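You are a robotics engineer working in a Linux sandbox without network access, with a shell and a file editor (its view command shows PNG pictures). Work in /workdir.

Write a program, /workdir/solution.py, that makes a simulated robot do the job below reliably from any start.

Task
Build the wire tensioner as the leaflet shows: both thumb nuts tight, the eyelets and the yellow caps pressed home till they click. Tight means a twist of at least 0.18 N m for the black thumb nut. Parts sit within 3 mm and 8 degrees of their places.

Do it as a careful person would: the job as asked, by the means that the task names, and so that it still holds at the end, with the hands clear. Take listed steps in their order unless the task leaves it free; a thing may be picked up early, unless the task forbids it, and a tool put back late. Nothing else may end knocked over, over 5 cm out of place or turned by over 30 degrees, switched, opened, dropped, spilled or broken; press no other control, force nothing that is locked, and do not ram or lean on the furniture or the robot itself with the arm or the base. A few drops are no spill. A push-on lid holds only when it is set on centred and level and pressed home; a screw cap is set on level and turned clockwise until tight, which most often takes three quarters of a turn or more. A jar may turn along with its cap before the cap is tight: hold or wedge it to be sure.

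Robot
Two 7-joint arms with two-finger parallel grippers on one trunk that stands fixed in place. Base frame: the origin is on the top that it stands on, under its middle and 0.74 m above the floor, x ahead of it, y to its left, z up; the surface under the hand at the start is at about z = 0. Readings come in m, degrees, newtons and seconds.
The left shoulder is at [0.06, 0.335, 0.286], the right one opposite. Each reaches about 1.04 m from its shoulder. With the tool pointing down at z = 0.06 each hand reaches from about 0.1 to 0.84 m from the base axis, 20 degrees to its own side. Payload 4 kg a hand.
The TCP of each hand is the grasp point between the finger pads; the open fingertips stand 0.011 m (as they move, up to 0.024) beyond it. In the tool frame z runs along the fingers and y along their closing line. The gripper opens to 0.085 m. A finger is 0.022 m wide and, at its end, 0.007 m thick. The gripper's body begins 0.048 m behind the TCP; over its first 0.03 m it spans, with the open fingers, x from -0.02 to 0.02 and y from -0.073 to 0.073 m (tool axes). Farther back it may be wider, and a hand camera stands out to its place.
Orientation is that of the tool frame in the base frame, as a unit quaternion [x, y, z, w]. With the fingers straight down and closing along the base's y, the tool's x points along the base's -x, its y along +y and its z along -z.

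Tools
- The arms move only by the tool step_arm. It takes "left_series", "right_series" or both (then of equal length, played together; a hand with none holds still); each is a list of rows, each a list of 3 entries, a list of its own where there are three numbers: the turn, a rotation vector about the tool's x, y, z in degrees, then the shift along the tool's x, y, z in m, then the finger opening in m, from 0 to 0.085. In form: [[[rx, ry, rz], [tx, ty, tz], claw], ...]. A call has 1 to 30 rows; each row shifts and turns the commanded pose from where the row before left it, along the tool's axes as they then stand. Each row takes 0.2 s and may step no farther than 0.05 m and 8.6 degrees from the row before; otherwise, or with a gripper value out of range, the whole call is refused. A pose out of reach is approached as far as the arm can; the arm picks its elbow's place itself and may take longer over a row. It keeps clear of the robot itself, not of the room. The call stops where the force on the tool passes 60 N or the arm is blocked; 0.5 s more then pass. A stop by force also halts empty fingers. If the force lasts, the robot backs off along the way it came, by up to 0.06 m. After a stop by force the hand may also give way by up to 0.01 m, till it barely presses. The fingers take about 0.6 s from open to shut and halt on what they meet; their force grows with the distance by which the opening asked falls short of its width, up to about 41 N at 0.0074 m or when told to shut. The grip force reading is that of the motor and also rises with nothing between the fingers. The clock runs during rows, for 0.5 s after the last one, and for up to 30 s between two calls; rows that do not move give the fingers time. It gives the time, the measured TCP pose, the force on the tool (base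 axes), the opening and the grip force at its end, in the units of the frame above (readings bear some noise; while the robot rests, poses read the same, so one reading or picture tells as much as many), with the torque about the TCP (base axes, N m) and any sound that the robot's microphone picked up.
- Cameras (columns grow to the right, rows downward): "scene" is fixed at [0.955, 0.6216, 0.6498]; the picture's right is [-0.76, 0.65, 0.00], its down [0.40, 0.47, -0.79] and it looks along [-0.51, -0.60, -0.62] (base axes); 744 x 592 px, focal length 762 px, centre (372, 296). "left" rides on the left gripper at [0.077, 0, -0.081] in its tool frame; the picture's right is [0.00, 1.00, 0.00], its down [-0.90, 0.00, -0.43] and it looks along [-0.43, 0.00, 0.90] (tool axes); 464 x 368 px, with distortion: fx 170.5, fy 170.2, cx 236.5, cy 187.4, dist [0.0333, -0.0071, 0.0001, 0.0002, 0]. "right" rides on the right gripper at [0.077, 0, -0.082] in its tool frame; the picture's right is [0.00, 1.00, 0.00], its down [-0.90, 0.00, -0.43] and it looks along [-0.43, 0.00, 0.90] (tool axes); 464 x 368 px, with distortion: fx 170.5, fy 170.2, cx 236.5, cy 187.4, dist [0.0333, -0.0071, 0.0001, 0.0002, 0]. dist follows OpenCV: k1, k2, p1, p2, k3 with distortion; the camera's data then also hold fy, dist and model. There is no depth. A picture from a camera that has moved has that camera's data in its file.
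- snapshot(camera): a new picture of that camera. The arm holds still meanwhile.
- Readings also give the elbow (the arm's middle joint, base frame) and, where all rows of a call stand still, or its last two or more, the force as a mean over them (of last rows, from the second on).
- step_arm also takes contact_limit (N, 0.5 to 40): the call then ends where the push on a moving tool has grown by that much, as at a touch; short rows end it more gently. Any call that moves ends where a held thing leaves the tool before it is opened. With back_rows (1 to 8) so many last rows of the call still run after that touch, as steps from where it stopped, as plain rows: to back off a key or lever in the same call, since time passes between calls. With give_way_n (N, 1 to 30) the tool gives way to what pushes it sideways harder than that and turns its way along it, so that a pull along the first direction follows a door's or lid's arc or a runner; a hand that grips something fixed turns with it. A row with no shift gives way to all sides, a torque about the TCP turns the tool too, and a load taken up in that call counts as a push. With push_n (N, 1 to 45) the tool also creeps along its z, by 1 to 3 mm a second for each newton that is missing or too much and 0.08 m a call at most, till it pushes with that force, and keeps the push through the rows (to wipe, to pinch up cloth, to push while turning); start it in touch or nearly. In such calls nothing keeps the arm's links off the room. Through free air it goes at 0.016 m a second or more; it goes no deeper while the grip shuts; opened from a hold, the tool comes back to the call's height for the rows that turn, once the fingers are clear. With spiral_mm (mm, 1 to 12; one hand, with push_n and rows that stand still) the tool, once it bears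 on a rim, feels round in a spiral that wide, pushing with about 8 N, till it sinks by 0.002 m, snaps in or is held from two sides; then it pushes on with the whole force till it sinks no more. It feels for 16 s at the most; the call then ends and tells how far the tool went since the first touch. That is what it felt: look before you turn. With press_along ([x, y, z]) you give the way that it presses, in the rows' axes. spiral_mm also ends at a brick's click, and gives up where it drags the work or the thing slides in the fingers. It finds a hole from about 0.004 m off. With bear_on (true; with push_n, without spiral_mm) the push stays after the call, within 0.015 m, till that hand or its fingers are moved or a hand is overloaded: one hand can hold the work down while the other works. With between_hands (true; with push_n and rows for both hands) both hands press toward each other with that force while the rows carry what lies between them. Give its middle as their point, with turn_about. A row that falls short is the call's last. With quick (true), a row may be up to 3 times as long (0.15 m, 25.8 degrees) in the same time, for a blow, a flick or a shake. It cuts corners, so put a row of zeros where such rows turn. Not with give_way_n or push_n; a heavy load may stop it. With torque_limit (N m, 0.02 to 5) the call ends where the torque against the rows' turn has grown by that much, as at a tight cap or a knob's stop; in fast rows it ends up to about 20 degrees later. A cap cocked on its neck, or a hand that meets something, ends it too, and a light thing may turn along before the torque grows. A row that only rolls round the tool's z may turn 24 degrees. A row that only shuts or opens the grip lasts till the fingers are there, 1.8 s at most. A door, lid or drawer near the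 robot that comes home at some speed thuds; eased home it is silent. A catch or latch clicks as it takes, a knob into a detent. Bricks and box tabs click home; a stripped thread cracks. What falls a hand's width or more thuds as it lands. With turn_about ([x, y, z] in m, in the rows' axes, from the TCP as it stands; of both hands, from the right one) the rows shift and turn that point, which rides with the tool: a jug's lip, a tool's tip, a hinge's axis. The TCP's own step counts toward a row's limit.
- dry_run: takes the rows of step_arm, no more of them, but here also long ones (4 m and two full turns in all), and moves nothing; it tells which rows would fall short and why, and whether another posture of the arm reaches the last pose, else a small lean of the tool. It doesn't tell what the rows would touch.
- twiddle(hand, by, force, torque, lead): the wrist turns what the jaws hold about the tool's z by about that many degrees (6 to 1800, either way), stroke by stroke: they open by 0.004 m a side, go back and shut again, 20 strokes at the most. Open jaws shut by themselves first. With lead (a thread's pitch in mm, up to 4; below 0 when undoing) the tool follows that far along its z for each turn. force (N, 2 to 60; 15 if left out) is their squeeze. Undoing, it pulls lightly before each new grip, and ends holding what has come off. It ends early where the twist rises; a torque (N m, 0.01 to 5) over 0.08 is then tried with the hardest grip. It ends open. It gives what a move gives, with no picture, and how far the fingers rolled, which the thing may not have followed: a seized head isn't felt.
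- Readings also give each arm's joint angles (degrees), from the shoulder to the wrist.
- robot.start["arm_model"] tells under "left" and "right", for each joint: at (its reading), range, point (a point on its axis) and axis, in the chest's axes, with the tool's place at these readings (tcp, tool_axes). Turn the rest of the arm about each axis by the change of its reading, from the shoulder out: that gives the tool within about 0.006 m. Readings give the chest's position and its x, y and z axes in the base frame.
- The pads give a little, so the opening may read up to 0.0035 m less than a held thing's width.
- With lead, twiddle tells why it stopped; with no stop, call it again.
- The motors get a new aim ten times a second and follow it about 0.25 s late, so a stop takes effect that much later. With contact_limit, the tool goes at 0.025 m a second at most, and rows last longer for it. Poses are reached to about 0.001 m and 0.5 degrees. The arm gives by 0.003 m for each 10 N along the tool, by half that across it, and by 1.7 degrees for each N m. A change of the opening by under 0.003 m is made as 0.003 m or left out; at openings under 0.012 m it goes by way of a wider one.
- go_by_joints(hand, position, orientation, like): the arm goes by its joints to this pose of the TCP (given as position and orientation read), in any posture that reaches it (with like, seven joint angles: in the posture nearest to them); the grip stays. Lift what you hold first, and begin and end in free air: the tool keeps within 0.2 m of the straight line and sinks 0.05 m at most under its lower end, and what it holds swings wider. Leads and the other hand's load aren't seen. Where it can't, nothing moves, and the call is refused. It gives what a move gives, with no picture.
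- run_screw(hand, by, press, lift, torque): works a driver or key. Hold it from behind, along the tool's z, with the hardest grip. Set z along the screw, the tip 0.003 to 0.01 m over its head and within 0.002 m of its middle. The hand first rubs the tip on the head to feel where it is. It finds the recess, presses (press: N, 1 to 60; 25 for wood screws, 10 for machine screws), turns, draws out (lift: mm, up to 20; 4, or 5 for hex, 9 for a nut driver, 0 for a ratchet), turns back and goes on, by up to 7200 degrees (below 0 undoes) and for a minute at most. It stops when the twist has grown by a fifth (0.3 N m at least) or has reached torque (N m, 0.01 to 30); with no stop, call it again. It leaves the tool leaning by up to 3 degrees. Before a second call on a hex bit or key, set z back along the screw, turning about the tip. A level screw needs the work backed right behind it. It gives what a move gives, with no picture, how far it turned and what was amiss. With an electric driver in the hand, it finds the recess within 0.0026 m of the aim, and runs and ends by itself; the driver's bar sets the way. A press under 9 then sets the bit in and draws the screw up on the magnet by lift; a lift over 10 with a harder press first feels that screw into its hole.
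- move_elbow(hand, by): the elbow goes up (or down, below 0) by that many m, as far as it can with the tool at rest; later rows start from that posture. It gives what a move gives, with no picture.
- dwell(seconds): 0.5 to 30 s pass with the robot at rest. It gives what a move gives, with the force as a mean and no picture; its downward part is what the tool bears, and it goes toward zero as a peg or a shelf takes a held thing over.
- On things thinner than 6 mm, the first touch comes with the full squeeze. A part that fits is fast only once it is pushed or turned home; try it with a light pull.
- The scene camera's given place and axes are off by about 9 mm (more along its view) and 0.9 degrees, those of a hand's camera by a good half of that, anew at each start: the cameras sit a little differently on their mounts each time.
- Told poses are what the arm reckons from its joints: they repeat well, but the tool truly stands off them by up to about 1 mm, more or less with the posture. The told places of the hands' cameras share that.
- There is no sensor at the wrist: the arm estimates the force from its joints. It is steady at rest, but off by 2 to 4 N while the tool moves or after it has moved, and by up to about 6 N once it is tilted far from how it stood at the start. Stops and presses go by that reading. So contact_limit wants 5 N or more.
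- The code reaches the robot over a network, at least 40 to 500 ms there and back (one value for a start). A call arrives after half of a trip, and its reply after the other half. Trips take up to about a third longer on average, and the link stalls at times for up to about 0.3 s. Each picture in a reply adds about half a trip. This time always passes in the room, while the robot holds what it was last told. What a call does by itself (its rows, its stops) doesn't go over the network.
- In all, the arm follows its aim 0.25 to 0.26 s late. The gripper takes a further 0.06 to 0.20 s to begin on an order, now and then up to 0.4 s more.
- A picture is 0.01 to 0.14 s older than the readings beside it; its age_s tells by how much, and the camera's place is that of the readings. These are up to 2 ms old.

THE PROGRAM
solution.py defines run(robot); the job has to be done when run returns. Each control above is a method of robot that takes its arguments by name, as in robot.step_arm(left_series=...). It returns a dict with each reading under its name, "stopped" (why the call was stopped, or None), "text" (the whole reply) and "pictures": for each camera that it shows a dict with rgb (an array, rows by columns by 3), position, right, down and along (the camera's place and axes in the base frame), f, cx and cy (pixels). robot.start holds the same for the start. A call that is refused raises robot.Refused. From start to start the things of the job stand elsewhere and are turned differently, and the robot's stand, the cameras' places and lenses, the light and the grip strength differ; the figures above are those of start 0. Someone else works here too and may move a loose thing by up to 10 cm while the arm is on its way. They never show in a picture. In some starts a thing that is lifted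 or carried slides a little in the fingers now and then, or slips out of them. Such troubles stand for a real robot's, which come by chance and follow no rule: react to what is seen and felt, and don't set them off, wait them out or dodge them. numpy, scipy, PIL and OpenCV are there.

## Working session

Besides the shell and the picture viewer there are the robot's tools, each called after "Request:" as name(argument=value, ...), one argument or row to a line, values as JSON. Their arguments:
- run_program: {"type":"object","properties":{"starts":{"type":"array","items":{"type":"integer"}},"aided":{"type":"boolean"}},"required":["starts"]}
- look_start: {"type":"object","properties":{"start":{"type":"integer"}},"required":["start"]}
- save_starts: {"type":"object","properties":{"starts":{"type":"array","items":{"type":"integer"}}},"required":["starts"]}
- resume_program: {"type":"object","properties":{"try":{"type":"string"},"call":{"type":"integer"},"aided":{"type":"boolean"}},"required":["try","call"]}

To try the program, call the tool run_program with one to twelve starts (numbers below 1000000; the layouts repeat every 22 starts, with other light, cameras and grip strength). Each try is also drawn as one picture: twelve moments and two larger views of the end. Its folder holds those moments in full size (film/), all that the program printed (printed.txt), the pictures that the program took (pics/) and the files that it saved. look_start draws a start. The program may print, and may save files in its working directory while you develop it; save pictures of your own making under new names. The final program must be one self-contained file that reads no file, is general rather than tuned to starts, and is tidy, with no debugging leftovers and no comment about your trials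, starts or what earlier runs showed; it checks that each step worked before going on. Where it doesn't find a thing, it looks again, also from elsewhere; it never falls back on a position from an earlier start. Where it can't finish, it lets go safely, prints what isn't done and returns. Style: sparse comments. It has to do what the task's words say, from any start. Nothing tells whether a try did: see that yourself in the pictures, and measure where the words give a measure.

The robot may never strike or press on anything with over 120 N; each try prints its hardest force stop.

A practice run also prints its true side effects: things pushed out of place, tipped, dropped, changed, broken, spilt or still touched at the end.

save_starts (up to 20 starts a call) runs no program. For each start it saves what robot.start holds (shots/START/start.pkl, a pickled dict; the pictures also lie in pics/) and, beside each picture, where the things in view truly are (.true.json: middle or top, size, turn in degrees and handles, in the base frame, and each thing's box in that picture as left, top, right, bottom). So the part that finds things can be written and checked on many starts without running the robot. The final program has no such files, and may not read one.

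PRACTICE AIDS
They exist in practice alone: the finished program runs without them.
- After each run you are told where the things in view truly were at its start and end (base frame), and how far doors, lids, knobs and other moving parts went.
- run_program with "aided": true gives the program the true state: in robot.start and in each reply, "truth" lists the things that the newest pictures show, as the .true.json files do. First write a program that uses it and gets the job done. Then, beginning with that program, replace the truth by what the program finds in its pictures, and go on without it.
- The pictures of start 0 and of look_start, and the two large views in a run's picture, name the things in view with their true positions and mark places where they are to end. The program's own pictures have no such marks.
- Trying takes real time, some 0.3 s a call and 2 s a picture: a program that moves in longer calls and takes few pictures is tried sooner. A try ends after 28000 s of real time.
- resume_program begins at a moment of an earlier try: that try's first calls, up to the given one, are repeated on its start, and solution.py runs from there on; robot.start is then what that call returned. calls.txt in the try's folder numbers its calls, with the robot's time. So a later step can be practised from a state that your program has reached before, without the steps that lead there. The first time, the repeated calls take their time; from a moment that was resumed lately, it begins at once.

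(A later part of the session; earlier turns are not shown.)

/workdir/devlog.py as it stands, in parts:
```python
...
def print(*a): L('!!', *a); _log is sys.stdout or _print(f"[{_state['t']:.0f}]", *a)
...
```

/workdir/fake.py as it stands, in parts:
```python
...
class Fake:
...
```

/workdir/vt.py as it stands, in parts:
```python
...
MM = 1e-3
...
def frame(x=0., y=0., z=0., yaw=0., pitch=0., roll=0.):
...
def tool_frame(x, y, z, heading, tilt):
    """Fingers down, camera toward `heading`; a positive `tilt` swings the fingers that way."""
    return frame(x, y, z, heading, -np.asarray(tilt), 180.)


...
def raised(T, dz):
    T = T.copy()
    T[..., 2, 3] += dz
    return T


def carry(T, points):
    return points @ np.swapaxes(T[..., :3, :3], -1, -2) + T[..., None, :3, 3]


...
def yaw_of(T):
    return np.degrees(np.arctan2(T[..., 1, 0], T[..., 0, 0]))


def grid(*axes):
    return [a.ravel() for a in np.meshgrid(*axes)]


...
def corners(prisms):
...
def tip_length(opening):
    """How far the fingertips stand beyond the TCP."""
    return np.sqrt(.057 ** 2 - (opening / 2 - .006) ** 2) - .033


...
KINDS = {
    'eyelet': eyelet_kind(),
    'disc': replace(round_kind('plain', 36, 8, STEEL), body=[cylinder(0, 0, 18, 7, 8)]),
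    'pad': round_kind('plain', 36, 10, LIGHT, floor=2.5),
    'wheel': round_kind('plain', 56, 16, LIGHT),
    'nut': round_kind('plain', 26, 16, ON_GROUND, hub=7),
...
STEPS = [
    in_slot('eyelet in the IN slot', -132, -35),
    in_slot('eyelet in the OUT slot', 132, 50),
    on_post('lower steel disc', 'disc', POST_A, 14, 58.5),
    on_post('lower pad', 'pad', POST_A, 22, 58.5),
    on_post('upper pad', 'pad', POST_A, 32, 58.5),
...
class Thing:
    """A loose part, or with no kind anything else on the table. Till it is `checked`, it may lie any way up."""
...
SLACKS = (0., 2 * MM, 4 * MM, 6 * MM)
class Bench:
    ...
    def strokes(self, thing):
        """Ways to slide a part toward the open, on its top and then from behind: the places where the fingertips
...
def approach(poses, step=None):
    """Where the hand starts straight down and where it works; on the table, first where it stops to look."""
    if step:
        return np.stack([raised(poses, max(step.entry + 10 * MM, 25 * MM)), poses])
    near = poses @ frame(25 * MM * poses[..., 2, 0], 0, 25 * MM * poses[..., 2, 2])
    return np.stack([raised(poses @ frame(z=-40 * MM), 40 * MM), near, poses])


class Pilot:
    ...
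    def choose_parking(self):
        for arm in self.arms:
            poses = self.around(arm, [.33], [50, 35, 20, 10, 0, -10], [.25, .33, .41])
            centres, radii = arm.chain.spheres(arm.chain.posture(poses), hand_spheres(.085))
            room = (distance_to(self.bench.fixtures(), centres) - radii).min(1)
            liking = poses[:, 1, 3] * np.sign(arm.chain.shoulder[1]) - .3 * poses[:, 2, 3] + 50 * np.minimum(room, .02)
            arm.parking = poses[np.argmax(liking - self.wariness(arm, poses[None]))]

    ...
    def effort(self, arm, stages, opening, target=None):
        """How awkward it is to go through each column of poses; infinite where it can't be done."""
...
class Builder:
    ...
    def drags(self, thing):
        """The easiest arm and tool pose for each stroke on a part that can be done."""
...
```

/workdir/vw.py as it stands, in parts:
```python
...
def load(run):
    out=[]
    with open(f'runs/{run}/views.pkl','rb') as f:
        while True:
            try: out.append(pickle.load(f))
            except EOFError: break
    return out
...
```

```bash
cd /workdir; cat t_hem.py; sed -n 1,260p src/a_geometry.py
```

```text
"""How often is a fallen part beyond both a pick and a drag?"""
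import sys, pickle, numpy as np, time
from numpy.linalg import inv, norm
from scipy.spatial.transform import Rotation
import vt, fake
from vt import *
class Stop(Exception): pass
def case(n, seed, far):
    rng = np.random.default_rng(1000 * n + seed)
    F = FS[n]; b = Builder(F); B = b.bench; B.plate, B.leaflet = F.plate, F.leaflet; b.pilot.choose_parking()
    k = rng.integers(len(STEPS)); step = STEPS[k]; B.fitted = STEPS[:k]
    objs = list(F.objs); rng.shuffle(objs)
    for s in STEPS[:k + 1]:
        o = next(o for o in objs if o.kind == s.kind); objs.remove(o)
    B.things = [Thing(x.kind, KINDS[x.kind].colour, x.pose * np.array([[1]*4, [1]*4, [1, 1, 1, 0], [1]*4]), KINDS[x.kind].prisms, .25, .5, .9, checked=False) for x in objs]
    B.things.append(Thing(None, 'plain', F.plate @ frame(.1, .128), [block(0, 0, 105, 42, 0, 22)], .25, 1))
    K = KINDS[step.kind]; a = rng.uniform(0, 2 * np.pi); d = np.array([np.cos(a), np.sin(a), 0])
    p0 = (o.pose[:3, 3] + rng.uniform() * (B.seat(step)[:3, 3] - o.pose[:3, 3])) * (1, 1, 0)
    x = fake.Obj(step.kind, frame(5, 5, .1)); x.pose[:3, :3] = Rotation.random(None, rng).as_matrix()
    import io, contextlib
    with contextlib.redirect_stdout(io.StringIO()): F.settle(x)
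    x.pose[:2, 3] = 0
    pts = carry(x.pose, corners(K.prisms)); 
    groups = {'thing': [t.solid for t in B.things[:-1]], 'jig': [B.things[-1].solid], 'plate': [(F.plate, PLATE[:1], 0)], 'posts': [(F.plate, PLATE[1:], 0)] + B.built(),
              'mast': [(P, p, 0) for P, p, _ in ROBOT[:2]], 'base': [(ROBOT[2][0], ROBOT[2][1], 0)], 'leaflet': [(P, p, 0) for P, p, _ in B.fixtures()[4:6]], 'wall': [(P, p, 0) for P, p, _ in B.fixtures()[6:]]}
    on = B.ground_at(p0)
    if on: p0[2] = on + 1e-4
    else: p0[2] = 1e-4
    def hit(p): 
        for g, s in groups.items():
            if s and distance_to(s, np.vstack([pts, pts.mean(0)]) + p).min() < 0: return g
    if hit(p0): return None
    dist, p, why = rng.exponential(far), p0, 'free'
    for s in np.arange(0, dist, .002):
        q = p + d * .002
        if q[2] > .005 and distance_to([groups['plate'][0]], (pts + q) * (1, 1, 0) + (0, 0, .005)).min() > 0: q[2] = 1e-4
        h = hit(q)
        if h and not (h == 'thing' and rng.random() < 0): why = h; break
        p = q
    if not (-.1 < p[0] < .95 and abs(p[1]) < .5): return None
    P = frame(*p) @ x.pose; askew = bool(P[2, 2] < .98)
    t = Thing(step.kind, K.colour, P if askew else frame(*P[:2, 3], P[2, 3], 0 if K.is_round else yaw_of(P)), K.prisms, .1, .5, 1., checked=True, askew=askew); B.things.append(t)
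    res = None
    for B.slack in SLACKS:
        if list(b.picks(step)): res = 'pick'; break
    if not res:
        B.slack = 0
        def travel(arm, *a): raise Stop
        b.pilot.travel = travel; b.balks = 3; ON = []; cs = b.drags; b.drags = lambda t: (ON.append(x) or x for x in cs(t))
        try: b.drag(t)
        except Stop: res = "drag" if ON[-1][3] else "shove"
        except Retry: res = 'NONE'
    return n, seed, step.kind, why, askew, res, (p * 1e3).round().astype(int).tolist()
FS = {}
if __name__ == '__main__':
    for n in map(int, sys.argv[3:]):
        FS[n] = fake.Fake(n)
        for seed in range(int(sys.argv[1])):
            r = case(n, seed, float(sys.argv[2]))
            if r: print(*r, flush=True)
"""Builds the wire tensioner: finds the plate and the parts with the cameras and fits them in the leaflet's order."""
from collections import Counter
from contextlib import suppress
from copy import copy
from dataclasses import dataclass, field, replace
from itertools import chain as concatenated, islice, product

import cv2
import numpy as np
from numpy.linalg import inv, norm
from scipy.linalg import block_diag
from scipy.ndimage import binary_fill_holes
from scipy.spatial import Delaunay
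from scipy.spatial.transform import Rotation

MM = 1e-3
cv2.setNumThreads(1)


class Retry(Exception):
    """An attempt went wrong in a way that a fresh one may mend."""


# ---------------------------------------------------------------- frames and solids

def frame(x=0., y=0., z=0., yaw=0., pitch=0., roll=0.):
    x, y, z, yaw, pitch, roll = np.broadcast_arrays(x, y, z, yaw, pitch, roll)
    angles = np.stack([yaw, pitch, roll], -1).reshape(-1, 3)
    T = np.tile(np.eye(4), x.shape + (1, 1))
    T[..., :3, :3] = Rotation.from_euler('ZYX', angles, degrees=True).as_matrix().reshape(x.shape + (3, 3))
    T[..., :3, 3] = np.stack([x, y, z], -1)
    return T


def frame_from(position, axes):
    T = frame(*position)
    T[:3, :3] = Rotation.from_matrix(np.transpose(axes)).as_matrix()
    return T


def tool_frame(x, y, z, heading, tilt):
    """Fingers down, camera toward `heading`; a positive `tilt` swings the fingers that way."""
    return frame(x, y, z, heading, -np.asarray(tilt), 180.)


def nudge(twist):
    T = np.eye(4)
    T[:3, :3], T[:3, 3] = cv2.Rodrigues(np.asarray(twist[3:], float))[0], twist[:3]
    return T


def raised(T, dz):
    T = T.copy()
    T[..., 2, 3] += dz
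    return T


def carry(T, points):
    return points @ np.swapaxes(T[..., :3, :3], -1, -2) + T[..., None, :3, 3]


def turn(A, B):
    """Rotation vector from A to B in A's axes, in degrees."""
    return Rotation.from_matrix(np.swapaxes(A[..., :3, :3], -1, -2) @ B[..., :3, :3]).as_rotvec(degrees=True)


def gap(A, B):
    return norm(A[..., :3, 3] - B[..., :3, 3], axis=-1)


def between(A, B, share):
    return A @ nudge(np.r_[(inv(A) @ B)[:3, 3], np.radians(turn(A, B))] * share)


def yaw_of(T):
    return np.degrees(np.arctan2(T[..., 1, 0], T[..., 0, 0]))


def grid(*axes):
    return [a.ravel() for a in np.meshgrid(*axes)]


def block(x, y, length, width, bottom, top):
    """Prisms are (x, y, half length, half width, corner radius, bottom, top); given in mm."""
    return np.array([x, y, length / 2, width / 2, 0, bottom, top]) * MM


def cylinder(x, y, radius, bottom, top):
    return np.array([x, y, 0, 0, radius, bottom, top]) * MM


def distance(prism, points):
    x, y, half_length, half_width, radius, bottom, top = prism.astype(points.dtype)
    a, b = abs(points[..., 0] - x) - half_length, abs(points[..., 1] - y) - half_width
    side = np.sqrt(np.maximum(a, 0) ** 2 + np.maximum(b, 0) ** 2) + np.minimum(np.maximum(a, b), 0) - radius
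    end = np.maximum(bottom - points[..., 2], points[..., 2] - top)
    return np.sqrt(np.maximum(side, 0) ** 2 + np.maximum(end, 0) ** 2) + np.minimum(np.maximum(side, end), 0)


def distance_to(solids, points):
    """Distance of each point from the nearest of the solids, each (pose, prisms, margin)."""
    flat = points.reshape(-1, 3).astype(np.float32)
    nearest = np.ones(len(flat), np.float32)
    for pose, prisms, margin in solids:
        local = np.asfortranarray(carry(inv(pose).astype(np.float32), flat))
        for prism in prisms:
            nearest = np.minimum(nearest, distance(prism, local) - np.float32(margin))
    return nearest.reshape(points.shape[:-1])


def rim(prism, tone, count=32):
    """Samples of a prism's top edge: point, outward normal, height of the side, colour step inward."""
    x, y, half_length, half_width, radius, bottom, top = prism
    if radius:
        angle = np.arange(count) * 2 * np.pi / count
        normals = np.c_[np.cos(angle), np.sin(angle)]
        points = radius * normals
    else:
        points, normals = [], []
        for normal in np.array([(1, 0), (0, 1), (-1, 0), (0, -1)]):
            half = np.array([half_length, half_width])
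            along = normal[::-1] * half
            n = max(2, round(count * norm(along) / half.sum() / 2))
            points += [normal * half + along * t for t in np.linspace(-1, 1, n + 2)[1:-1]]
            normals += [normal] * n
    ones = np.ones((len(points), 1))
    return np.c_[np.add(points, (x, y)), top * ones, normals, 0 * ones, (top - bottom) * ones, ones * tone]


def ring(x, y, radius, height, tone, count=32):
    return rim(cylinder(x, y, radius, height, height), tone, count)


def corners(prisms):
    points = []
    for x, y, half_length, half_width, radius, bottom, top in prisms:
        if radius:
            flat = ring(0, 0, radius / MM, 0, LIGHT, 24)[:, :2]
        else:
            flat = np.transpose(grid([-half_length, half_length], [-half_width, half_width]))
        points += [np.c_[flat + (x, y), np.full(len(flat), z)] for z in (bottom, top)]
    return np.vstack(points)


def silhouette(prisms, tone, count=32):
    edges = []
    for prism in prisms:
        edge = rim(prism, tone, count)
        beside = edge[:, :3] + (edge[:, 3:6] - (0, 0, 1)) * .3 * MM
        edges.append(edge[np.all([distance(other, beside) > 0 for other in prisms], axis=0)])
    return np.vstack(edges)


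# ---------------------------------------------------------------- grips

def tip_length(opening):
    """How far the fingertips stand beyond the TCP."""
    return np.sqrt(.057 ** 2 - (opening / 2 - .006) ** 2) - .033


@dataclass
class Grip:
    """The tool's pose in a part's frame, the width between the fingers there, and how the part is put down."""
    pose: np.ndarray
    width: float
    penalty: float
    rest: np.ndarray = field(default_factory=frame)

    @property
    def opening(self):
        return self.width + 13 * MM


def grips(width, tilts=(0,), headings=(0,), x=0., floor=1.7, penalty=0.):
    """Grips round the upright line through `x`, the pads' lowest corner at `floor`; given in mm."""
    found = []
    for heading, tilt in zip(*grid(headings, tilts)):
        sine, cosine = np.sin(np.radians(tilt)), np.cos(np.radians(tilt))
        ahead, height = 13 * MM * sine * cosine, (floor + 11 * abs(sine)) * MM
        tips = frame(x * MM, yaw=heading) @ tool_frame(ahead, 0, height, 0, tilt)
        found.append(Grip(tips @ frame(z=-tip_length(width * MM)), width * MM, penalty + (tilt / 50) ** 2))
    return found


def pushes(top):
    """Shut fingertips flat on a part's top, or, where the hand has to lean, their lowest edge on its middle."""
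    leaning = [grips(1, [tilt], x=x, floor=top, penalty=10.)[0] for tilt, x in ((-20, -6.2), (20, 6.2), (35, 2.9))]
    return grips(1, floor=top) + leaning


def fingertips():
    """Tool poses, upright or leaning any way, with the lowest edge of the shut fingertips at the origin."""
    tilts, rolls = np.transpose([(tilt, 0) for tilt in (0, -20, 20, -35, 35, -45)] + [(0, roll) for roll in (-30, 30)])
    heading, lean = grid(np.arange(0, 360, 15), range(len(tilts)))
    hands = tool_frame(0, 0, 0, heading, tilts[lean]) @ frame(roll=rolls[lean])
    return hands @ frame(*(np.sign(hands[:, 2, :2].round(3)) * (10 * MM, 6 * MM)).T, -tip_length(0))


def righting_grips(kind, pose):
    """Grips on a part that lies askew. Turning the hand about their closing line stands it up, or nearly;
    where that can't be done at once, it is first put down on its side in a free place."""
    leans, topples_at = np.arange(-100, 101, 10), min(10 + 12 * kind.width * MM / kind.height, 45)
    leans = leans[(abs(leans) < topples_at) | (abs(leans) >= 80) & (pose[2, 2] < .3)]
    tilt, depth, side, lean = grid(range(-180, 180, 10), (-2, 0, 2, 4, 7), range(-12, 13, 3), leans)
    tips, hull = tool_frame(0, 0, 0, 0, tilt) @ frame(side * MM, 0, depth * MM), corners(kind.prisms)
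    upward = np.degrees(np.arctan2(pose[2, 1], pose[2, 0]))
    pinches = [(frame(x * MM, 0, (bottom + top) / 2 * MM, heading + upward * kind.is_round), top - bottom, width, 0)
               for x, bottom, top, heading, width in kind.pinches]
    if abs(pose[2, 2]) < .5:
        yaw = upward if kind.is_round else 90 * round(upward / 90)
        by_faces = frame(z=kind.height / 2, yaw=yaw, pitch=90) @ frame(yaw=90)
        pinches.append((by_faces, kind.width, kind.height / MM, 9))
    found = {}
    for (n, (pinch, length, width, dislike)), back in product(enumerate(pinches), (0, 180)):
        pinch = pinch @ frame(yaw=back)
        line = carry(inv(tips), np.linspace(-.5, .5, 15)[:, None] * (0, 0, length * MM)) / MM
        held = ((abs(line[..., 0]) < 11) & (line[..., 2] < 0)).mean(1)
        rests = frame(yaw=yaw_of(pinch), pitch=lean) @ frame_from((0, 0, 0), pinch[:3, :3])
        rests = raised(rests, -carry(rests, hull)[..., 2].min(1))
        taken, put = pose @ pinch @ tips, rests @ pinch @ tips
        spare = taken[:, 2, 3] - 11 * MM * abs(taken[:, 2, 0]) - carry(pose, hull)[:, 2].min()
        hover = np.maximum(1.7 * MM - put[:, 2, 3] + 11 * MM * abs(put[:, 2, 0]), 0)
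        able = ((held * length > 4.5) & (spare > 1.5 * MM) & (hover < 5 * MM) & (taken[:, 2, 2] < -.55)
                & (put[:, 2, 2] < -.55) & (put[:, 2, 0] > -.55))
        penalty = (dislike + 3 * (1 - held) + np.minimum((lean / 20) ** 2, 8 + abs(abs(lean) - 90) / 10)
                   + hover / MM / 2 + 1.5 * put[:, 2, 0] ** 2 + 6 * taken[:, 2, 1] ** 2)
        for i in sorted(np.flatnonzero(able), key=lambda i: -penalty[i]):
            tool = pinch @ tips[i] @ frame(z=-tip_length(width * MM))
            found[n, back, tilt[i], depth[i]] = Grip(tool, width * MM, penalty[i], raised(rests[i], hover[i]))
    return list(found.values())


# ---------------------------------------------------------------- the parts (mm), each lying on z = 0

ON_GROUND, LIGHT, STEEL, DARK = (1, -.7, -.3), (1, 0, 0), (1, -.4, -.2), (-.7, -.3, 0)
BLUE_ON_GREEN, WHITE_ON_BLUE, WHITE_ON_RED = (0, -1, 1), (.6, .4, 0), (0, .5, .5)
TILTS = (-30, -15, 0, 15, 25, 35, 45, 55)


@dataclass
class Kind:
    """`turns` leave the part looking the same; it is fitted in a `fitting` grip and may be moved in a `moving` one.
    To tell how it lies: the `body` that shows its colour, and dark or steel `marks` (x, z, the side they face).
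    `pinches` (x, bottom, top, heading, width) are upright lines across which it can be held however it lies."""
    colour: str
    length: float
    width: float
    prisms: list
    outline: np.ndarray
    turns: np.ndarray
    fitting: list
    moving: list
    body: list
    marks: list
    pinches: list
    reversible: bool

    @property
    def height(self):
        return self.prisms[0][6]
```

```bash
cd /workdir; sed -n 260,366p src/a_geometry.py; sed -n 1,140p src/c_arm.py; grep -n "stroke" runs/043_start196/log.txt runs/044_start196/log.txt
```

```text
        return self.prisms[0][6]

    @property
    def is_round(self):
        return self.length == self.width


def bore(x, top):
    return [(x, 0, -1), (x, top, 1)]


def round_kind(colour, diameter, height, tone, floor=1.7, hub=0):
    prisms = [cylinder(0, 0, diameter / 2, hub, height)] + [cylinder(0, 0, 7, 0, hub)] * bool(hub)
    moving = grips(diameter, TILTS, floor=floor) + grips(diameter, headings=(0, 180), x=6.5, floor=floor, penalty=1.)
    outline, turns = ring(0, 0, diameter / 2, height, tone), frame(yaw=np.arange(0, 360, 15))
    return Kind(colour, diameter, diameter, prisms, outline, turns, grips(diameter, floor=floor), moving,
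                prisms, bore(0, height), [(0, hub, height, 0, diameter)], not hub)


def eyelet_kind():
    prisms = [block(-4, 0, 32, 22, .5, 12.5), block(16, 0, 8, 11, 4, 9)]
    outline = np.vstack([silhouette(prisms[:1], ON_GROUND), silhouette(prisms, ON_GROUND, 10)[-6:],
                         ring(-10, 0, 7, 13, WHITE_ON_RED, 16)])
    # The fingers point toward the tongue, so that a quarter turn brings it down with the hand still above the plate.
    fitting = (grips(22, (45, 50, 55, 58), x=-4, penalty=-1.) + grips(22, (-30, -35, -40), [180], x=-6))
    moving = (grips(22, TILTS, (0, 180), x=-4) + grips(40, TILTS, (90, 270), penalty=.5)
              + grips(22, (0, 15), (0, 180), x=-4, floor=9, penalty=2.5))
    marks, pinches = bore(-14.5, 13) + bore(-5.5, 13) + [(18, 6.5, 0)], [(-4, 0, 13, 0, 22), (0, 3, 10, 90, 40)]
    return Kind('red', 32, 22, prisms, outline, frame(z=np.array([0, 13 * MM]), roll=[0, 180]), fitting, moving,
                prisms[:1], marks, pinches, True)


def lever_kind():
    body = [block(1, 0, 85, 16, 0, 8), cylinder(-41.5, 0, 10, 0, 10), cylinder(LEVER_PIN, 0, 8, 0, 11)]
    outline = np.vstack([silhouette(body, ON_GROUND, 28), ring(-41.5, 0, 3.5, 10, DARK, 12),
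                         ring(-11.5, 0, 3.2, 8, DARK, 12)])
    moving = [grip for x in (-17, 0, 20) for grip in grips(16, TILTS, (0, 180), x=x, penalty=abs(x) / 100)]
    moving += grips(6, TILTS, range(0, 360, 30), x=LEVER_PIN, floor=13.5, penalty=2.)
    marks = bore(-41.5, 10) + bore(-11.5, 8) + [(LEVER_PIN, z, 0) for z in (20, 28)]
    pinches = [(x, 0, 8, 0, 16) for x in (-17, 0, 20)] + [(LEVER_PIN, 19, 32, 90, 6)]
    return Kind('orange', 103, 16, body + [cylinder(LEVER_PIN, 0, 3, 0, 32)], outline, frame()[None],
                grips(16, headings=(0, 180), x=-18), moving, body, marks, pinches, False)


LEVER_PIN, THREAD_PITCH = 43.5, 1.
KINDS = {
    'eyelet': eyelet_kind(),
    'disc': replace(round_kind('plain', 36, 8, STEEL), body=[cylinder(0, 0, 18, 7, 8)]),
    'pad': round_kind('plain', 36, 10, LIGHT, floor=2.5),
    'wheel': round_kind('plain', 56, 16, LIGHT),
    'nut': round_kind('plain', 26, 16, ON_GROUND, hub=7),
    'lever': lever_kind(),
    'pulley': round_kind('pink', 32, 12, LIGHT),
    'cap': replace(round_kind('yellow', 16, 14, LIGHT), marks=[(0, 0, -1)], reversible=False),
}
LOOKALIKE, CLICKING = ('disc', 'pad'), ('eyelet', 'cap')

PLATE_TOP = 12 * MM
POST_A, POST_B, POST_C, PIVOT, STOP_PIN = (-75, -35), (-12, 30), (30, -42), (62, 45), (79.2, 20.4)
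PLATE = [block(0, 0, 300, 150, 0, 12), cylinder(*POST_A, 3, 0, 58.5), cylinder(*POST_B, 5, 0, 38.5),
         cylinder(*POST_C, 3, 0, 34), cylinder(*PIVOT, 3, 0, 30), cylinder(*STOP_PIN, 2.5, 0, 20)]
LABELS = [block(-95, 58, 85, 14.3, 12, 12), block(-132, -60, 16.3, 10.6, 12, 12), block(108, 66, 22.6, 10.6, 12, 12)]
PLATE_OUTLINE = np.vstack([rim(PLATE[0], BLUE_ON_GREEN, 120)]
                          + [rim(label, WHITE_ON_BLUE, n) for label, n in zip(LABELS, (36, 12, 12))])

LEAFLET_WIDTH, LEAFLET_DEPTH, LEAFLET_FACE, LEAFLET_SLOPE = 420, 193, 323, 55


@dataclass(eq=False)
class Step:
    """`seat` is the part's final pose on the plate or the lever; it meets its post `entry` above that
    and comes to rest `rest` above it, before it is pressed or screwed home."""
    name: str
    kind: str
    seat: np.ndarray
    entry: float
    rest: float = 0.
    on_lever: bool = False


def on_post(name, kind, post, bottom, tip, rest=0., on_lever=False):
    return Step(name, kind, frame(post[0] * MM, post[1] * MM, bottom * MM), (tip - bottom) * MM, rest * MM, on_lever)


def in_slot(name, x, y):
    return Step(name, 'eyelet', frame((x - 6.5) * MM, y * MM, 23 * MM, pitch=90), 9 * MM, 4 * MM)


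LEVER_SEAT = frame(PIVOT[0] * MM, PIVOT[1] * MM, PLATE_TOP, -55) @ frame(41.5 * MM)
STEPS = [
    in_slot('eyelet in the IN slot', -132, -35),
    in_slot('eyelet in the OUT slot', 132, 50),
    on_post('lower steel disc', 'disc', POST_A, 14, 58.5),
    on_post('lower pad', 'pad', POST_A, 22, 58.5),
    on_post('upper pad', 'pad', POST_A, 32, 58.5),
    on_post('upper steel disc', 'disc', POST_A, 42, 58.5),
    on_post('tension wheel', 'wheel', POST_B, 14, 38.5),
    on_post('thumb nut over the discs', 'nut', POST_A, 50, 58.5, 6),
    on_post('thumb nut over the wheel', 'nut', POST_B, 30, 38.5, 6),
    Step('dancer arm', 'lever', LEVER_SEAT, 18 * MM),
    on_post('pulley on the plate', 'pulley', POST_C, 14, 34),
    on_post('pulley on the dancer arm', 'pulley', (LEVER_PIN, 0), 11, 32, on_lever=True),
    on_post('cap over the plate pulley', 'cap', POST_C, 26, 34, 1.6),
    on_post('cap on the pivot', 'cap', PIVOT, 22, 30, 1.6),
    on_post('cap on the dancer arm', 'cap', (LEVER_PIN, 0), 23, 32, 1.6, on_lever=True),
]


# ---------------------------------------------------------------- the arms

class Chain:
    """An arm's joints (radians), from the robot's own description of them. Works on whole arrays of postures."""
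    MIDDLE = np.radians([0, 45, 0, 80, 0, 60, 0])
    LEEWAY = np.radians([150, 70, 90, 61, 140, 50, 156])

    def __init__(self, model, chest):
        self.zero = np.radians(model['at'])
        self.limits = np.radians(model['range']).T
        self.points = carry(chest, np.array(model['point']))
        self.axes = np.array(model['axis']) @ chest[:3, :3].T
        self.axes /= norm(self.axes, axis=1, keepdims=True)
        self.crosses = np.array([np.cross(np.eye(3), axis) for axis in self.axes])
        self.tool = chest @ frame_from(model['tcp'], model['tool_axes'])
        self.shoulder = self.points[1]
        limbs = np.diff([*self.points[1::2], self.tool[:3, 3]], axis=0)
        self.lengths = norm(limbs, axis=1)
        self.signs = np.ones(7)
        self.signs[::2] = np.sign((self.axes[::2] * np.vstack([(0, 0, 1), limbs])).sum(1))
        self.flange = self.tool[:3, :3]
        for axis, angle in zip('zyzyzyz', self.zero * self.signs):
            self.flange = Rotation.from_euler(axis, -angle).as_matrix() @ self.flange

    def forward(self, q):
        """The tool's pose, and each joint's point and axis."""
        T = np.tile(np.eye(4), (len(q), 1, 1))
        points, axes = np.empty((2, len(q), 7, 3))
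        for i, cross in enumerate(self.crosses):
            angle = (q[:, i] - self.zero[i])[:, None, None]
            points[:, i], axes[:, i] = T[:, :3, :3] @ self.points[i] + T[:, :3, 3], T[:, :3, :3] @ self.axes[i]
            T[:, :3, :3] = T[:, :3, :3] @ (np.eye(3) + np.sin(angle) * cross + (1 - np.cos(angle)) * cross @ cross)
            T[:, :3, 3] = points[:, i] - T[:, :3, :3] @ self.points[i]
        return T @ self.tool, points, axes

    def settle(self, q, goals, rounds=4):
        """The least change of the postures that reaches the poses; NaN where it doesn't."""
        for _ in range(rounds):
            T, points, axes = self.forward(q)
            rotation = Rotation.from_matrix(goals[..., :3, :3] @ T[:, :3, :3].transpose(0, 2, 1)).as_rotvec()
            error = np.c_[goals[..., :3, 3] - T[:, :3, 3], rotation]
            slopes = np.dstack([np.cross(axes, T[:, None, :3, 3] - points), axes])
            change = slopes @ np.linalg.solve(slopes.transpose(0, 2, 1) @ slopes + 1e-5 * np.eye(6), error[..., None])
            q = q + change[..., 0].clip(-.4, .4)
        return np.where(norm(error, axis=1, keepdims=True) < 3e-3, q, np.nan)

    def posture(self, goals):
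        """The postures with the elbow up."""
        upper, fore, hand = self.lengths
        x, y, z = (goals[:, :3, 3] - hand * goals[:, :3, 2] - self.shoulder).T
        bend = np.arccos(np.clip((x * x + y * y + z * z - upper ** 2 - fore ** 2) / (2 * upper * fore), -1, .99))
        lean = np.arctan2(np.hypot(x, y), z) - np.arctan2(fore * np.sin(bend), upper + fore * np.cos(bend))
        swing = np.arctan2(y, x)
        forearm = Rotation.from_euler('ZY', np.c_[swing, lean + bend]).as_matrix()
        W = forearm.transpose(0, 2, 1) @ goals[:, :3, :3] @ self.flange.T
        wrist = np.c_[np.arctan2(W[:, 1, 2], W[:, 0, 2]), np.arccos(W[:, 2, 2].clip(-1, 1)),
                      np.arctan2(W[:, 2, 1], -W[:, 2, 0])]
        return self.settle(np.c_[swing, lean, 0 * swing, bend, wrist] * self.signs, goals)

    def strain(self, q):
        """How awkward each posture is; infinite near a joint's end or with the wrist stretched out."""
        used = abs(q - self.MIDDLE) / self.LEEWAY
        strain = (used ** 4).sum(1) + .5 * used[:, 6] ** 2 + 4 * np.exp(-(q[:, 5] / .45) ** 2)
        return np.where((used < 1).all(1), strain, np.inf)

    def follow(self, q, poses):
        """The postures through which the robot takes the arm along the poses, or None where it can't."""
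        trail = [q]
        for pose in poses:
            q = self.settle(q[None], pose, 3)[0]
            within = (abs(q) < np.maximum(self.limits[1] - .06, abs(trail[-1]) + .002)).all()
            if not within or q[5] < min(.14, trail[0][5] - .05):
                return None
            trail.append(q)
        return np.array(trail[1:])

    def spheres(self, q, hand):
        """Centres and radii of spheres that cover the hand and the limbs."""
        T, points, _ = self.forward(q)
        shoulder, elbow, wrist = points[:, 1:2], points[:, 3:4], points[:, 5:6]
        upper, fore = np.linspace(.35, 1, 5)[:, None], np.linspace(.2, 1, 5)[:, None]
        limbs = [shoulder + upper * (elbow - shoulder), elbow + fore * (wrist - elbow)]
        return np.hstack([carry(T, hand[:, :3]), *limbs]), np.r_[hand[:, 3], [.065] * 5, [.056] * 5]

    def solids(self, q):
        T, points, _ = self.forward(q[None])
        solids = [(T[0], [cylinder(0, 0, 48, -360, -130), block(24, 0, 160, 150, -190, 25)], 20 * MM)]
        for start, (x, y, z), length in zip(points[0, 1::2], np.diff(points[0, 1::2], axis=0), self.lengths):
            limb = frame(*start, *np.degrees([np.arctan2(y, x), np.arctan2(np.hypot(x, y), z)]))
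            solids.append((limb, [cylinder(0, 0, 55, -45, length / MM + 50)], 15 * MM))
        return solids


def hand_spheres(opening):
    """Rows of x, y, z and radius in the tool's frame."""
    half, tip = opening / 2 / MM, tip_length(opening) / MM
    side = ([(x, half + 3.5, tip - 3.5, 3.5) for x in (-8, 0, 8)]
            + [(x, half + 7, tip - z, 7) for x in (-5, 5) for z in (12, 22, 32)]
            + [(x, half + 15, tip - 46, 14) for x in (-7, 7)]
            + [(0, 32 + half / 2, -52, 22), (0, 50, -80, 25), (42, 20, -165, 38)])
    middle = [(0, 0, -68, 24), (-36, 0, -97, 27), (0, 0, -112, 44), (50, 0, -100, 24), (84, 0, -95, 28),
              (0, 0, -160, 51), (0, 0, -210, 51), (0, 0, -260, 51)]
    return np.vstack([side, np.multiply(side, (1, -1, 1, 1)), middle]) * MM


def line(start, goal, stride=40 * MM):
    count = int(np.ceil(max(gap(start, goal) / stride, norm(turn(start, goal)) / 7.5, 1)))
    return [between(start, goal, k / count) for k in range(1, count + 1)]


def aloft(pose):
    return raised(pose, max(.22 - pose[2, 3], 0))


@dataclass
class Load:
    """A part in the hand: its pose in the tool's frame, whether it is `sure` to stand when it is put down,
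    and pixels that it covered when it was taken."""
    kind: str
    grip: Grip
    pose: np.ndarray
    opening: float
    sure: bool
    pixels: np.ndarray = None


class Arm:
    """`pose` is where the tool is measured to be, `aim` where the rows so far have sent it."""

    def __init__(self, robot, side):
        self.robot, self.side = robot, side
        start = robot.start
        self.chain = Chain(start['arm_model'][side], frame_from(start['chest position'], start['chest axes']))
        self.mount = np.zeros(6)
        self.load = self.parking = None
        self.flights, self.clicked = [], False
        self.read(start)
        self.claw = min(self.opening, .085)
        self.first_view = View(start['pictures'][side])
```

```bash
cd /workdir; cat > t_v45.py <<'E'
import pickle, cv2, numpy as np
V=[]
with open('runs/045_start196/views.pkl','rb') as f:
    while True:
        try: V.append(pickle.load(f))
        except EOFError: break
out=[]
for v in V:
    if v['n'] in (78,82,84,94,97,99,184,187,189,194,196,198):
        im=cv2.imdecode(v['picture']['rgb'],1)[...,::-1]
        p=v['picture']; d=np.array([.037,.044,.011])-p['position']
        u=p['cx']+p['f']*d@p['right']/(d@p['along']); w=p['cy']+p['f']*d@p['down']/(d@p['along'])
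        u,w=int(u),int(w); im=cv2.copyMakeBorder(im,60,60,60,60,0); c=im[w:w+120,u:u+120]
        c=cv2.resize(c,(360,360),interpolation=cv2.INTER_CUBIC); cv2.putText(c,str(v['n']),(5,20),0,.7,(255,255,255),2); out.append(c)
while len(out)%4: out.append(out[0]*0)
cv2.imwrite('m.png',np.vstack([np.hstack(out[i:i+4]) for i in range(0,len(out),4)]))
E
python t_v45.py
```

```text
(no output)
```

View /workdir/m.png

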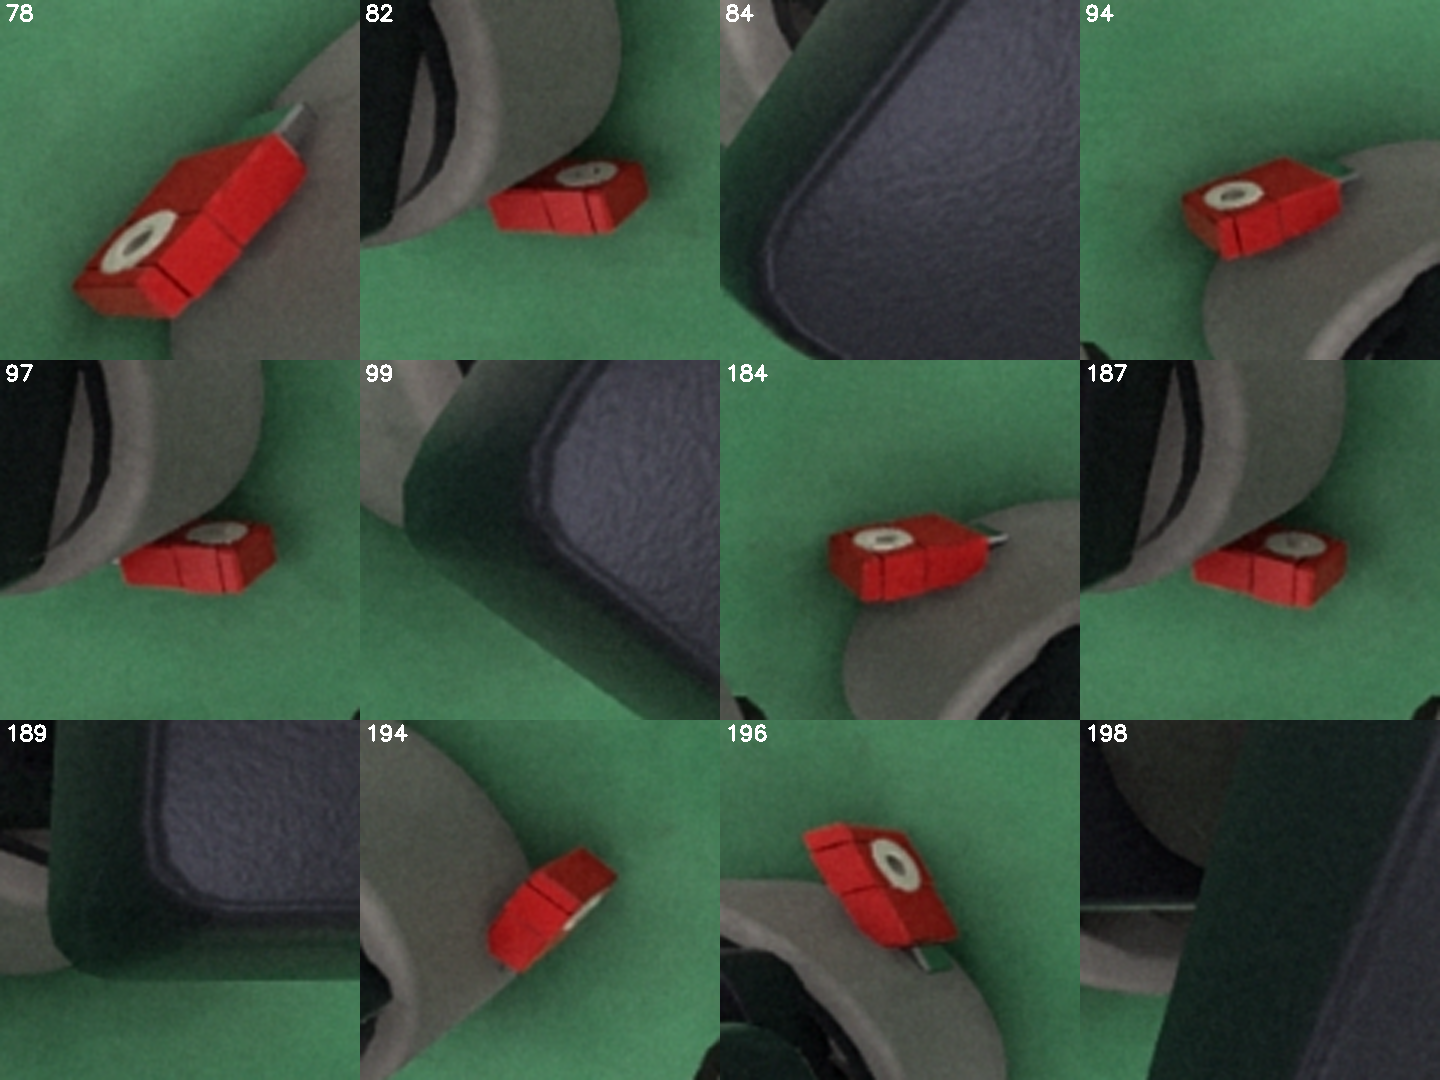

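```bash
cd /workdir; cat > t_196.py <<'E'
import sys, numpy as np, vt, fake
from vt import *
F = fake.Fake(20); b = Builder(F); B = b.bench
B.plate, B.leaflet = frame(.4514,-.055,0,.1), frame(.5293,.2474,0,92.7); b.pilot.choose_parking()
B.fitted=[STEPS[0]]
for k,x,y in [('pulley',830,-45),('cap',682,145),('cap',604,149),('pulley',800,-221),('cap',486,153),('nut',400,164),('pad',410,99),('disc',332,168),('nut',336,60),('pad',445,-235),('wheel',207,21),('disc',227,-141)]:
    B.things.append(Thing(k,KINDS[k].colour,frame(x*MM,y*MM),KINDS[k].prisms,.25,.5,.9))
K=KINDS['eyelet']
P=frame(.0449,.0458,.011,103+180,0,90)
t=Thing('eyelet','red',frame(.0449,.0458,.011,-77,0,90),K.prisms,.1,.5,1.,checked=True,askew=True)
print(t.middle, norm(carry(t.pose,corners(K.prisms))[:,:2],axis=1).min())
t2=Thing('eyelet','red',frame(.0449,.0458,.011,-77,0,-90),K.prisms,.1,.5,1.,checked=True,askew=True)
print(t2.middle, norm(carry(t2.pose,corners(K.prisms))[:,:2],axis=1).min())
if __name__=='__main__':
  for x in (t,t2):
    for s in B.strokes(x): print(s[0], (s[1][0]*1e3).round(), (s[2]*1e3).round())
    for d in b.drags(x): print('drag', d[0].side, d[3], (d[1][:3,3]*1e3).round(), yaw_of(d[1]).round(), d[1][2,:2].round(2), (d[2][:2,3]*1e3).round(), B.slack)
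E
python t_196.py; sed -n 140,294p src/c_arm.py
```

```text
[0.03881019 0.04439406 0.011     ] 0.047265001068484774
[0.05098981 0.04720594 0.011     ] 0.059019756481595416
True [39. 44. 22.] [18. 18.  0.]
False [21. 26.  3.] [35. 35.  0.]
False [25. 21.  3.] [25. 43.  0.]
False [18. 33.  3.] [43. 25.  0.]
False [32. 18.  3.] [13. 48.  0.]
False [19. 39.  3.] [48. 13.  0.]
False [39. 17.  3.] [ 0. 50.  0.]
False [14. 44.  3.] [50.  0.  0.]
False [46. 19.  3.] [-13.  48.   0.]
False [11. 52.  3.] [ 48. -13.   0.]
False [52. 21.  3.] [-25.  43.   0.]
False [11. 60.  3.] [ 43. -25.   0.]
False [58. 25.  3.] [-35.  35.   0.]
False [15. 69.  3.] [ 35. -35.   0.]
False [62. 31.  3.] [-43.  25.   0.]
True [51. 47. 22.] [18. 18.  0.]
False [33. 29.  3.] [35. 35.  0.]
False [31. 36.  3.] [43. 25.  0.]
False [38. 24.  3.] [25. 43.  0.]
False [32. 42.  3.] [48. 13.  0.]
False [44. 21.  3.] [13. 48.  0.]
False [27. 47.  3.] [50.  0.  0.]
False [51. 20.  3.] [ 0. 50.  0.]
False [23. 55.  3.] [ 48. -13.   0.]
False [58. 22.  3.] [-13.  48.   0.]
False [23. 63.  3.] [ 43. -25.   0.]
False [65. 24.  3.] [-25.  43.   0.]
False [27. 71.  3.] [ 35. -35.   0.]
False [70. 28.  3.] [-35.  35.   0.]
drag right True [58. 55. 47.] 45.0 [-0.57  0.  ] [18. 18.] 0.0
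drag right False [76. 30. 28.] 30.0 [-0.57  0.  ] [-25.  43.] 0.0
drag right False [34. 78. 28.] 45.0 [-0.57  0.  ] [ 35. -35.] 0.0
drag right False [81. 36. 28.] 30.0 [-0.57  0.  ] [-35.  35.] 0.0
drag right True [58. 55. 47.] 45.0 [-0.57  0.  ] [18. 18.] 0.006
drag right False [76. 30. 28.] 30.0 [-0.57  0.  ] [-25.  43.] 0.006
drag right False [34. 78. 28.] 45.0 [-0.57  0.  ] [ 35. -35.] 0.006
drag right False [81. 36. 28.] 30.0 [-0.57  0.  ] [-35.  35.] 0.006
        self.first_view = View(start['pictures'][side])
        self.camera = inv(self.pose) @ self.first_view.told

    def read(self, reply):
        axes = Rotation.from_quat(reply[self.side + '_orientation']).as_matrix().T
        self.pose = self.aim = frame_from(reply[self.side + '_position'], axes)
        self.joints = np.radians(reply[self.side + '_joint angles'])
        self.force, self.opening = np.array(reply[self.side + '_ft_force']), reply[self.side + '_opening']
        self.stopped = reply.get('stopped')
        heard = ' '.join(text for text in reply.get('text', '').splitlines() if text.startswith('heard'))
        if 'snap' in heard or 'pop' in heard:
            self.clicked = heard.rfind('snap') > heard.rfind('pop')

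    def call(self, control, **arguments):
        try:
            reply = getattr(self.robot, control)(**arguments)
        except self.robot.Refused as refusal:
            raise Retry(f'{control} was refused: {refusal}') from None
        self.read(reply)
        return reply

    def view(self):
        return View(self.robot.snapshot(camera=self.side)['pictures'][self.side], self.mount)

    def held_in(self, view):
        """The kind of the held part and its pose when the picture was taken, in a list."""
        return [(self.load.kind, view.told @ inv(self.camera) @ self.load.pose)] if self.load else []

    def rows(self, poses):
        return [[turn(a, b).round(5).tolist(), (inv(a) @ b)[:3, 3].round(7).tolist(), self.claw]
                for a, b in zip([self.aim, *poses], poses)]

    def play(self, poses, **options):
        rows = self.rows(poses)
        for first in range(0, len(rows), 30):
            self.call('step_arm', **{self.side + '_series': rows[first:first + 30]}, **options)
            if self.stopped:
                break
        else:
            self.aim = poses[-1]
        if self.has_lost_load():
            raise Retry(f'the {self.load.kind} slipped out of the fingers')

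    def has_lost_load(self):
        return self.load and self.opening < .6 * self.load.opening

    def allows(self, poses):
        rows = self.rows(poses[::-(len(poses) // 31 + 1)][::-1])
        return 'short' not in self.robot.dry_run(**{self.side + '_series': rows})['text']

    def is_at(self, goal, within=2.5 * MM):
        return gap(self.pose, goal) < within and norm(turn(self.pose, goal)) < 1.5

    def move(self, goal, within=2.5 * MM):
        """Goes straight through free air, and mends what it misses."""
        for _ in range(3):
            self.play(line(self.aim, goal))
            self.aim = between(self.aim, self.pose, .6 if self.is_at(goal) else 1)
            if self.stopped or self.is_at(goal, within):
                break
        if self.stopped or not self.is_at(goal):
            raise Retry(f'the {self.side} hand did not get there: {self.stopped or "out of reach"}')

    def feel(self, goal):
        """Goes slowly toward the goal, as far as the first touch."""
        start = self.aim
        self.play(line(start, goal, 3 * MM), contact_limit=6)
        if self.stopped:
            way = goal[:3, 3] - start[:3, 3]
            self.aim = between(start, goal, (self.pose - start)[:3, 3] @ way / (way @ way))

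    def dab(self, place):
        """Hops to above the place and presses lightly on it; returns how far below it the tool got."""
        above = raised(place, 3 * MM)
        clear = raised(self.aim, above[2, 3] - self.aim[2, 3])
        self.play([clear, clear, above, above, raised(place, -4 * MM)])
        return place[2, 3] - self.pose[2, 3]

    def search(self, place, depth, dabs):
        """Dabs ever farther round the place till the held part sinks that much deeper than before,
        then lets the hole centre it."""
        sunk = [0.]
        for k in range(dabs):
            x, y = .8 * MM * np.sqrt(k) * np.array([np.cos(2.4 * k), np.sin(2.4 * k)])
            sunk.append(self.dab(frame(x, y) @ place))
            if sunk[-1] > depth + max(min(sunk[-5:-1]), 0):
                self.play([frame(*(self.pose - self.aim)[:3, 3] - (0, 0, 3 * MM)) @ self.aim])
                return True
        return False

    def press(self, force, floor):
        """Pushes down, giving way sideways, till something clicks home; then eases off without pulling."""
        start = self.force
        for _ in range(24):
            if self.clicked or self.force[2] > force or self.pose[2, 3] < floor:
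                break
            sideways = np.clip(.2 * (self.force - start)[:2], -.8, .8)
            self.play([frame(*sideways * MM, -2 * MM) @ self.aim])
            if self.stopped:
                return
        self.play([raised(self.aim, max(self.pose[2, 3] - self.aim[2, 3] - MM, 0))])

    def set_claw(self, claw):
        self.claw = claw
        self.play([self.aim])

    def let_go(self):
        opening, self.load = self.load.grip.opening, None
        self.set_claw(opening)

    def hand(self):
        """Spheres round the hand and what it holds."""
        if not self.load:
            return hand_spheres(max(self.opening, self.claw))
        kind = KINDS[self.load.kind]
        points = kind.outline[::3, :3] * (1, 1, .5)
        radii = np.full(len(points), kind.height / 2 + 2 * MM)
        return np.vstack([hand_spheres(self.load.grip.width), np.c_[carry(self.load.pose, points), radii]])

    def lift_elbow(self):
        upright = self.chain.posture(self.pose[None])[0]
        elbows = self.chain.forward(np.array([self.joints, upright]))[1][:, 3]
        if norm(elbows[0] - elbows[1]) > .07:
            self.call('move_elbow', hand=self.side, by=.2)

    def swing(self, posture):
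        """Goes by the joints, well above the table."""
        goal = self.chain.forward(posture[None])[0][0]
        self.move(aloft(self.pose))
        self.call('go_by_joints', hand=self.side, position=goal[:3, 3].tolist(), like=np.degrees(posture).tolist(),
                  orientation=Rotation.from_matrix(goal[:3, :3]).as_quat().tolist())

    def unwind(self):
        """Takes the usual posture where the arm stands twisted."""
        upright = self.chain.posture(aloft(self.pose)[None])[0]
        upright[6] = np.clip(upright[6] + 2 * np.pi * np.round((self.joints[6] - upright[6]) / 2 / np.pi), -2.7, 2.7)
        if np.isfinite(upright).all() and abs(self.joints - upright)[:6].max() > np.radians(70):
            self.swing(upright)

    def path(self, postures):
        """Tool poses, a row apart, as the joints go straight from one posture to the next."""
        poses = []
        for a, b in zip(postures, postures[1:]):
            fine = self.chain.forward(np.linspace(a, b, 300))[0]
            fine[:, 2, 3] = np.maximum(fine[:, 2, 3], np.linspace(fine[0, 2, 3], fine[-1, 2, 3], 300))
            rows = np.cumsum(np.maximum(gap(fine[:-1], fine[1:]) / .04, norm(turn(fine[:-1], fine[1:]), axis=1) / 7))
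            marks = np.linspace(0, rows[-1], int(rows[-1]) + 2)[1:]
            poses += poses[-1:] + list(fine[1:][np.searchsorted(rows, marks - 1e-9)])
        return poses

    def paced(self, poses, postures):
        """More rows wherever a joint would have to hurry, for the robot would swing the elbow out instead."""
        counts = np.ceil(np.degrees(abs(np.diff(postures, axis=0))).max(1) / 8.5).astype(int).clip(1)
        return [between(a, b, k / n) for a, b, n in zip([self.aim, *poses], poses, counts) for k in range(1, n + 1)]
```

```bash
cd /workdir; cat > t_196b.py <<'E'
from t_196 import *
B.slack=SLACKS[-1]
def tips(leans):
    tilts, rolls = np.transpose(leans)
    heading, lean = grid(np.arange(0, 360, 15), range(len(tilts)))
    hands = tool_frame(0, 0, 0, heading, tilts[lean]) @ frame(roll=rolls[lean])
    return hands @ frame(*(np.sign(hands[:, 2, :2].round(3)) * (10 * MM, 6 * MM)).T, -tip_length(0)), heading, np.array(leans)[lean]
leans=[(t,r) for t in (0,-20,20,-35,35,-45,-55) for r in (0,-20,20,-35,35,-50,50)]
hands,hd,ln=tips(leans)
for on_top,places,way in B.strokes(t):
    out=[]
    for k,place in enumerate(places):
        touch=frame(*place)@hands
        above = np.stack([approach(touch)[0], raised(touch, 25 * MM), raised(touch, 3 * MM * on_top)])
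        along = np.stack([frame(*share * way) @ touch for share in (0, .25, .5, .75, 1)])
        for arm in b.arms:
            e=b.pilot.effort(arm,above,0.,t); ok=np.isfinite(e)
            if ok.any():
                e[ok]+=b.pilot.effort(arm,along[:,ok],0.)/2
                ok=np.isfinite(e)
                if ok.any(): out.append((k,arm.side,ok.sum(),hd[e.argmin()],ln[e.argmin()].tolist(),round(e.min(),1)))
    print(on_top,(places[0]*1e3).round(),(way*1e3).round(),[tuple(map(str,o)) for o in out])
E
time python t_196b.py
```

```text
[0.03881019 0.04439406 0.011     ] 0.047265001068484774
[0.05098981 0.04720594 0.011     ] 0.059019756481595416
True [39. 44. 22.] [18. 18.  0.] [('2', 'right', '6', '135', '[0, 50]', '2.5')]
False [21. 26.  3.] [35. 35.  0.] []
False [25. 21.  3.] [25. 43.  0.] []
False [18. 33.  3.] [43. 25.  0.] []
False [32. 18.  3.] [13. 48.  0.] []
False [19. 39.  3.] [48. 13.  0.] []
False [39. 17.  3.] [ 0. 50.  0.] []
False [14. 44.  3.] [50.  0.  0.] []
False [46. 19.  3.] [-13.  48.   0.] []
False [11. 52.  3.] [ 48. -13.   0.] []
False [52. 21.  3.] [-25.  43.   0.] []
False [11. 60.  3.] [ 43. -25.   0.] [('4', 'right', '8', '315', '[-20, -50]', '2.9')]
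False [58. 25.  3.] [-35.  35.   0.] [('3', 'left', '3', '105', '[0, 50]', '4.0'), ('3', 'right', '11', '120', '[0, 50]', '2.8')]
False [15. 69.  3.] [ 35. -35.   0.] [('4', 'left', '3', '135', '[35, 50]', '4.0'), ('4', 'right', '12', '330', '[-20, -50]', '2.5')]
False [62. 31.  3.] [-43.  25.   0.] [('3', 'left', '1', '135', '[35, 50]', '3.7'), ('3', 'right', '4', '135', '[35, 50]', '2.7')]
real	0m13.690s
user	0m26.807s
sys	0m0.036s
```

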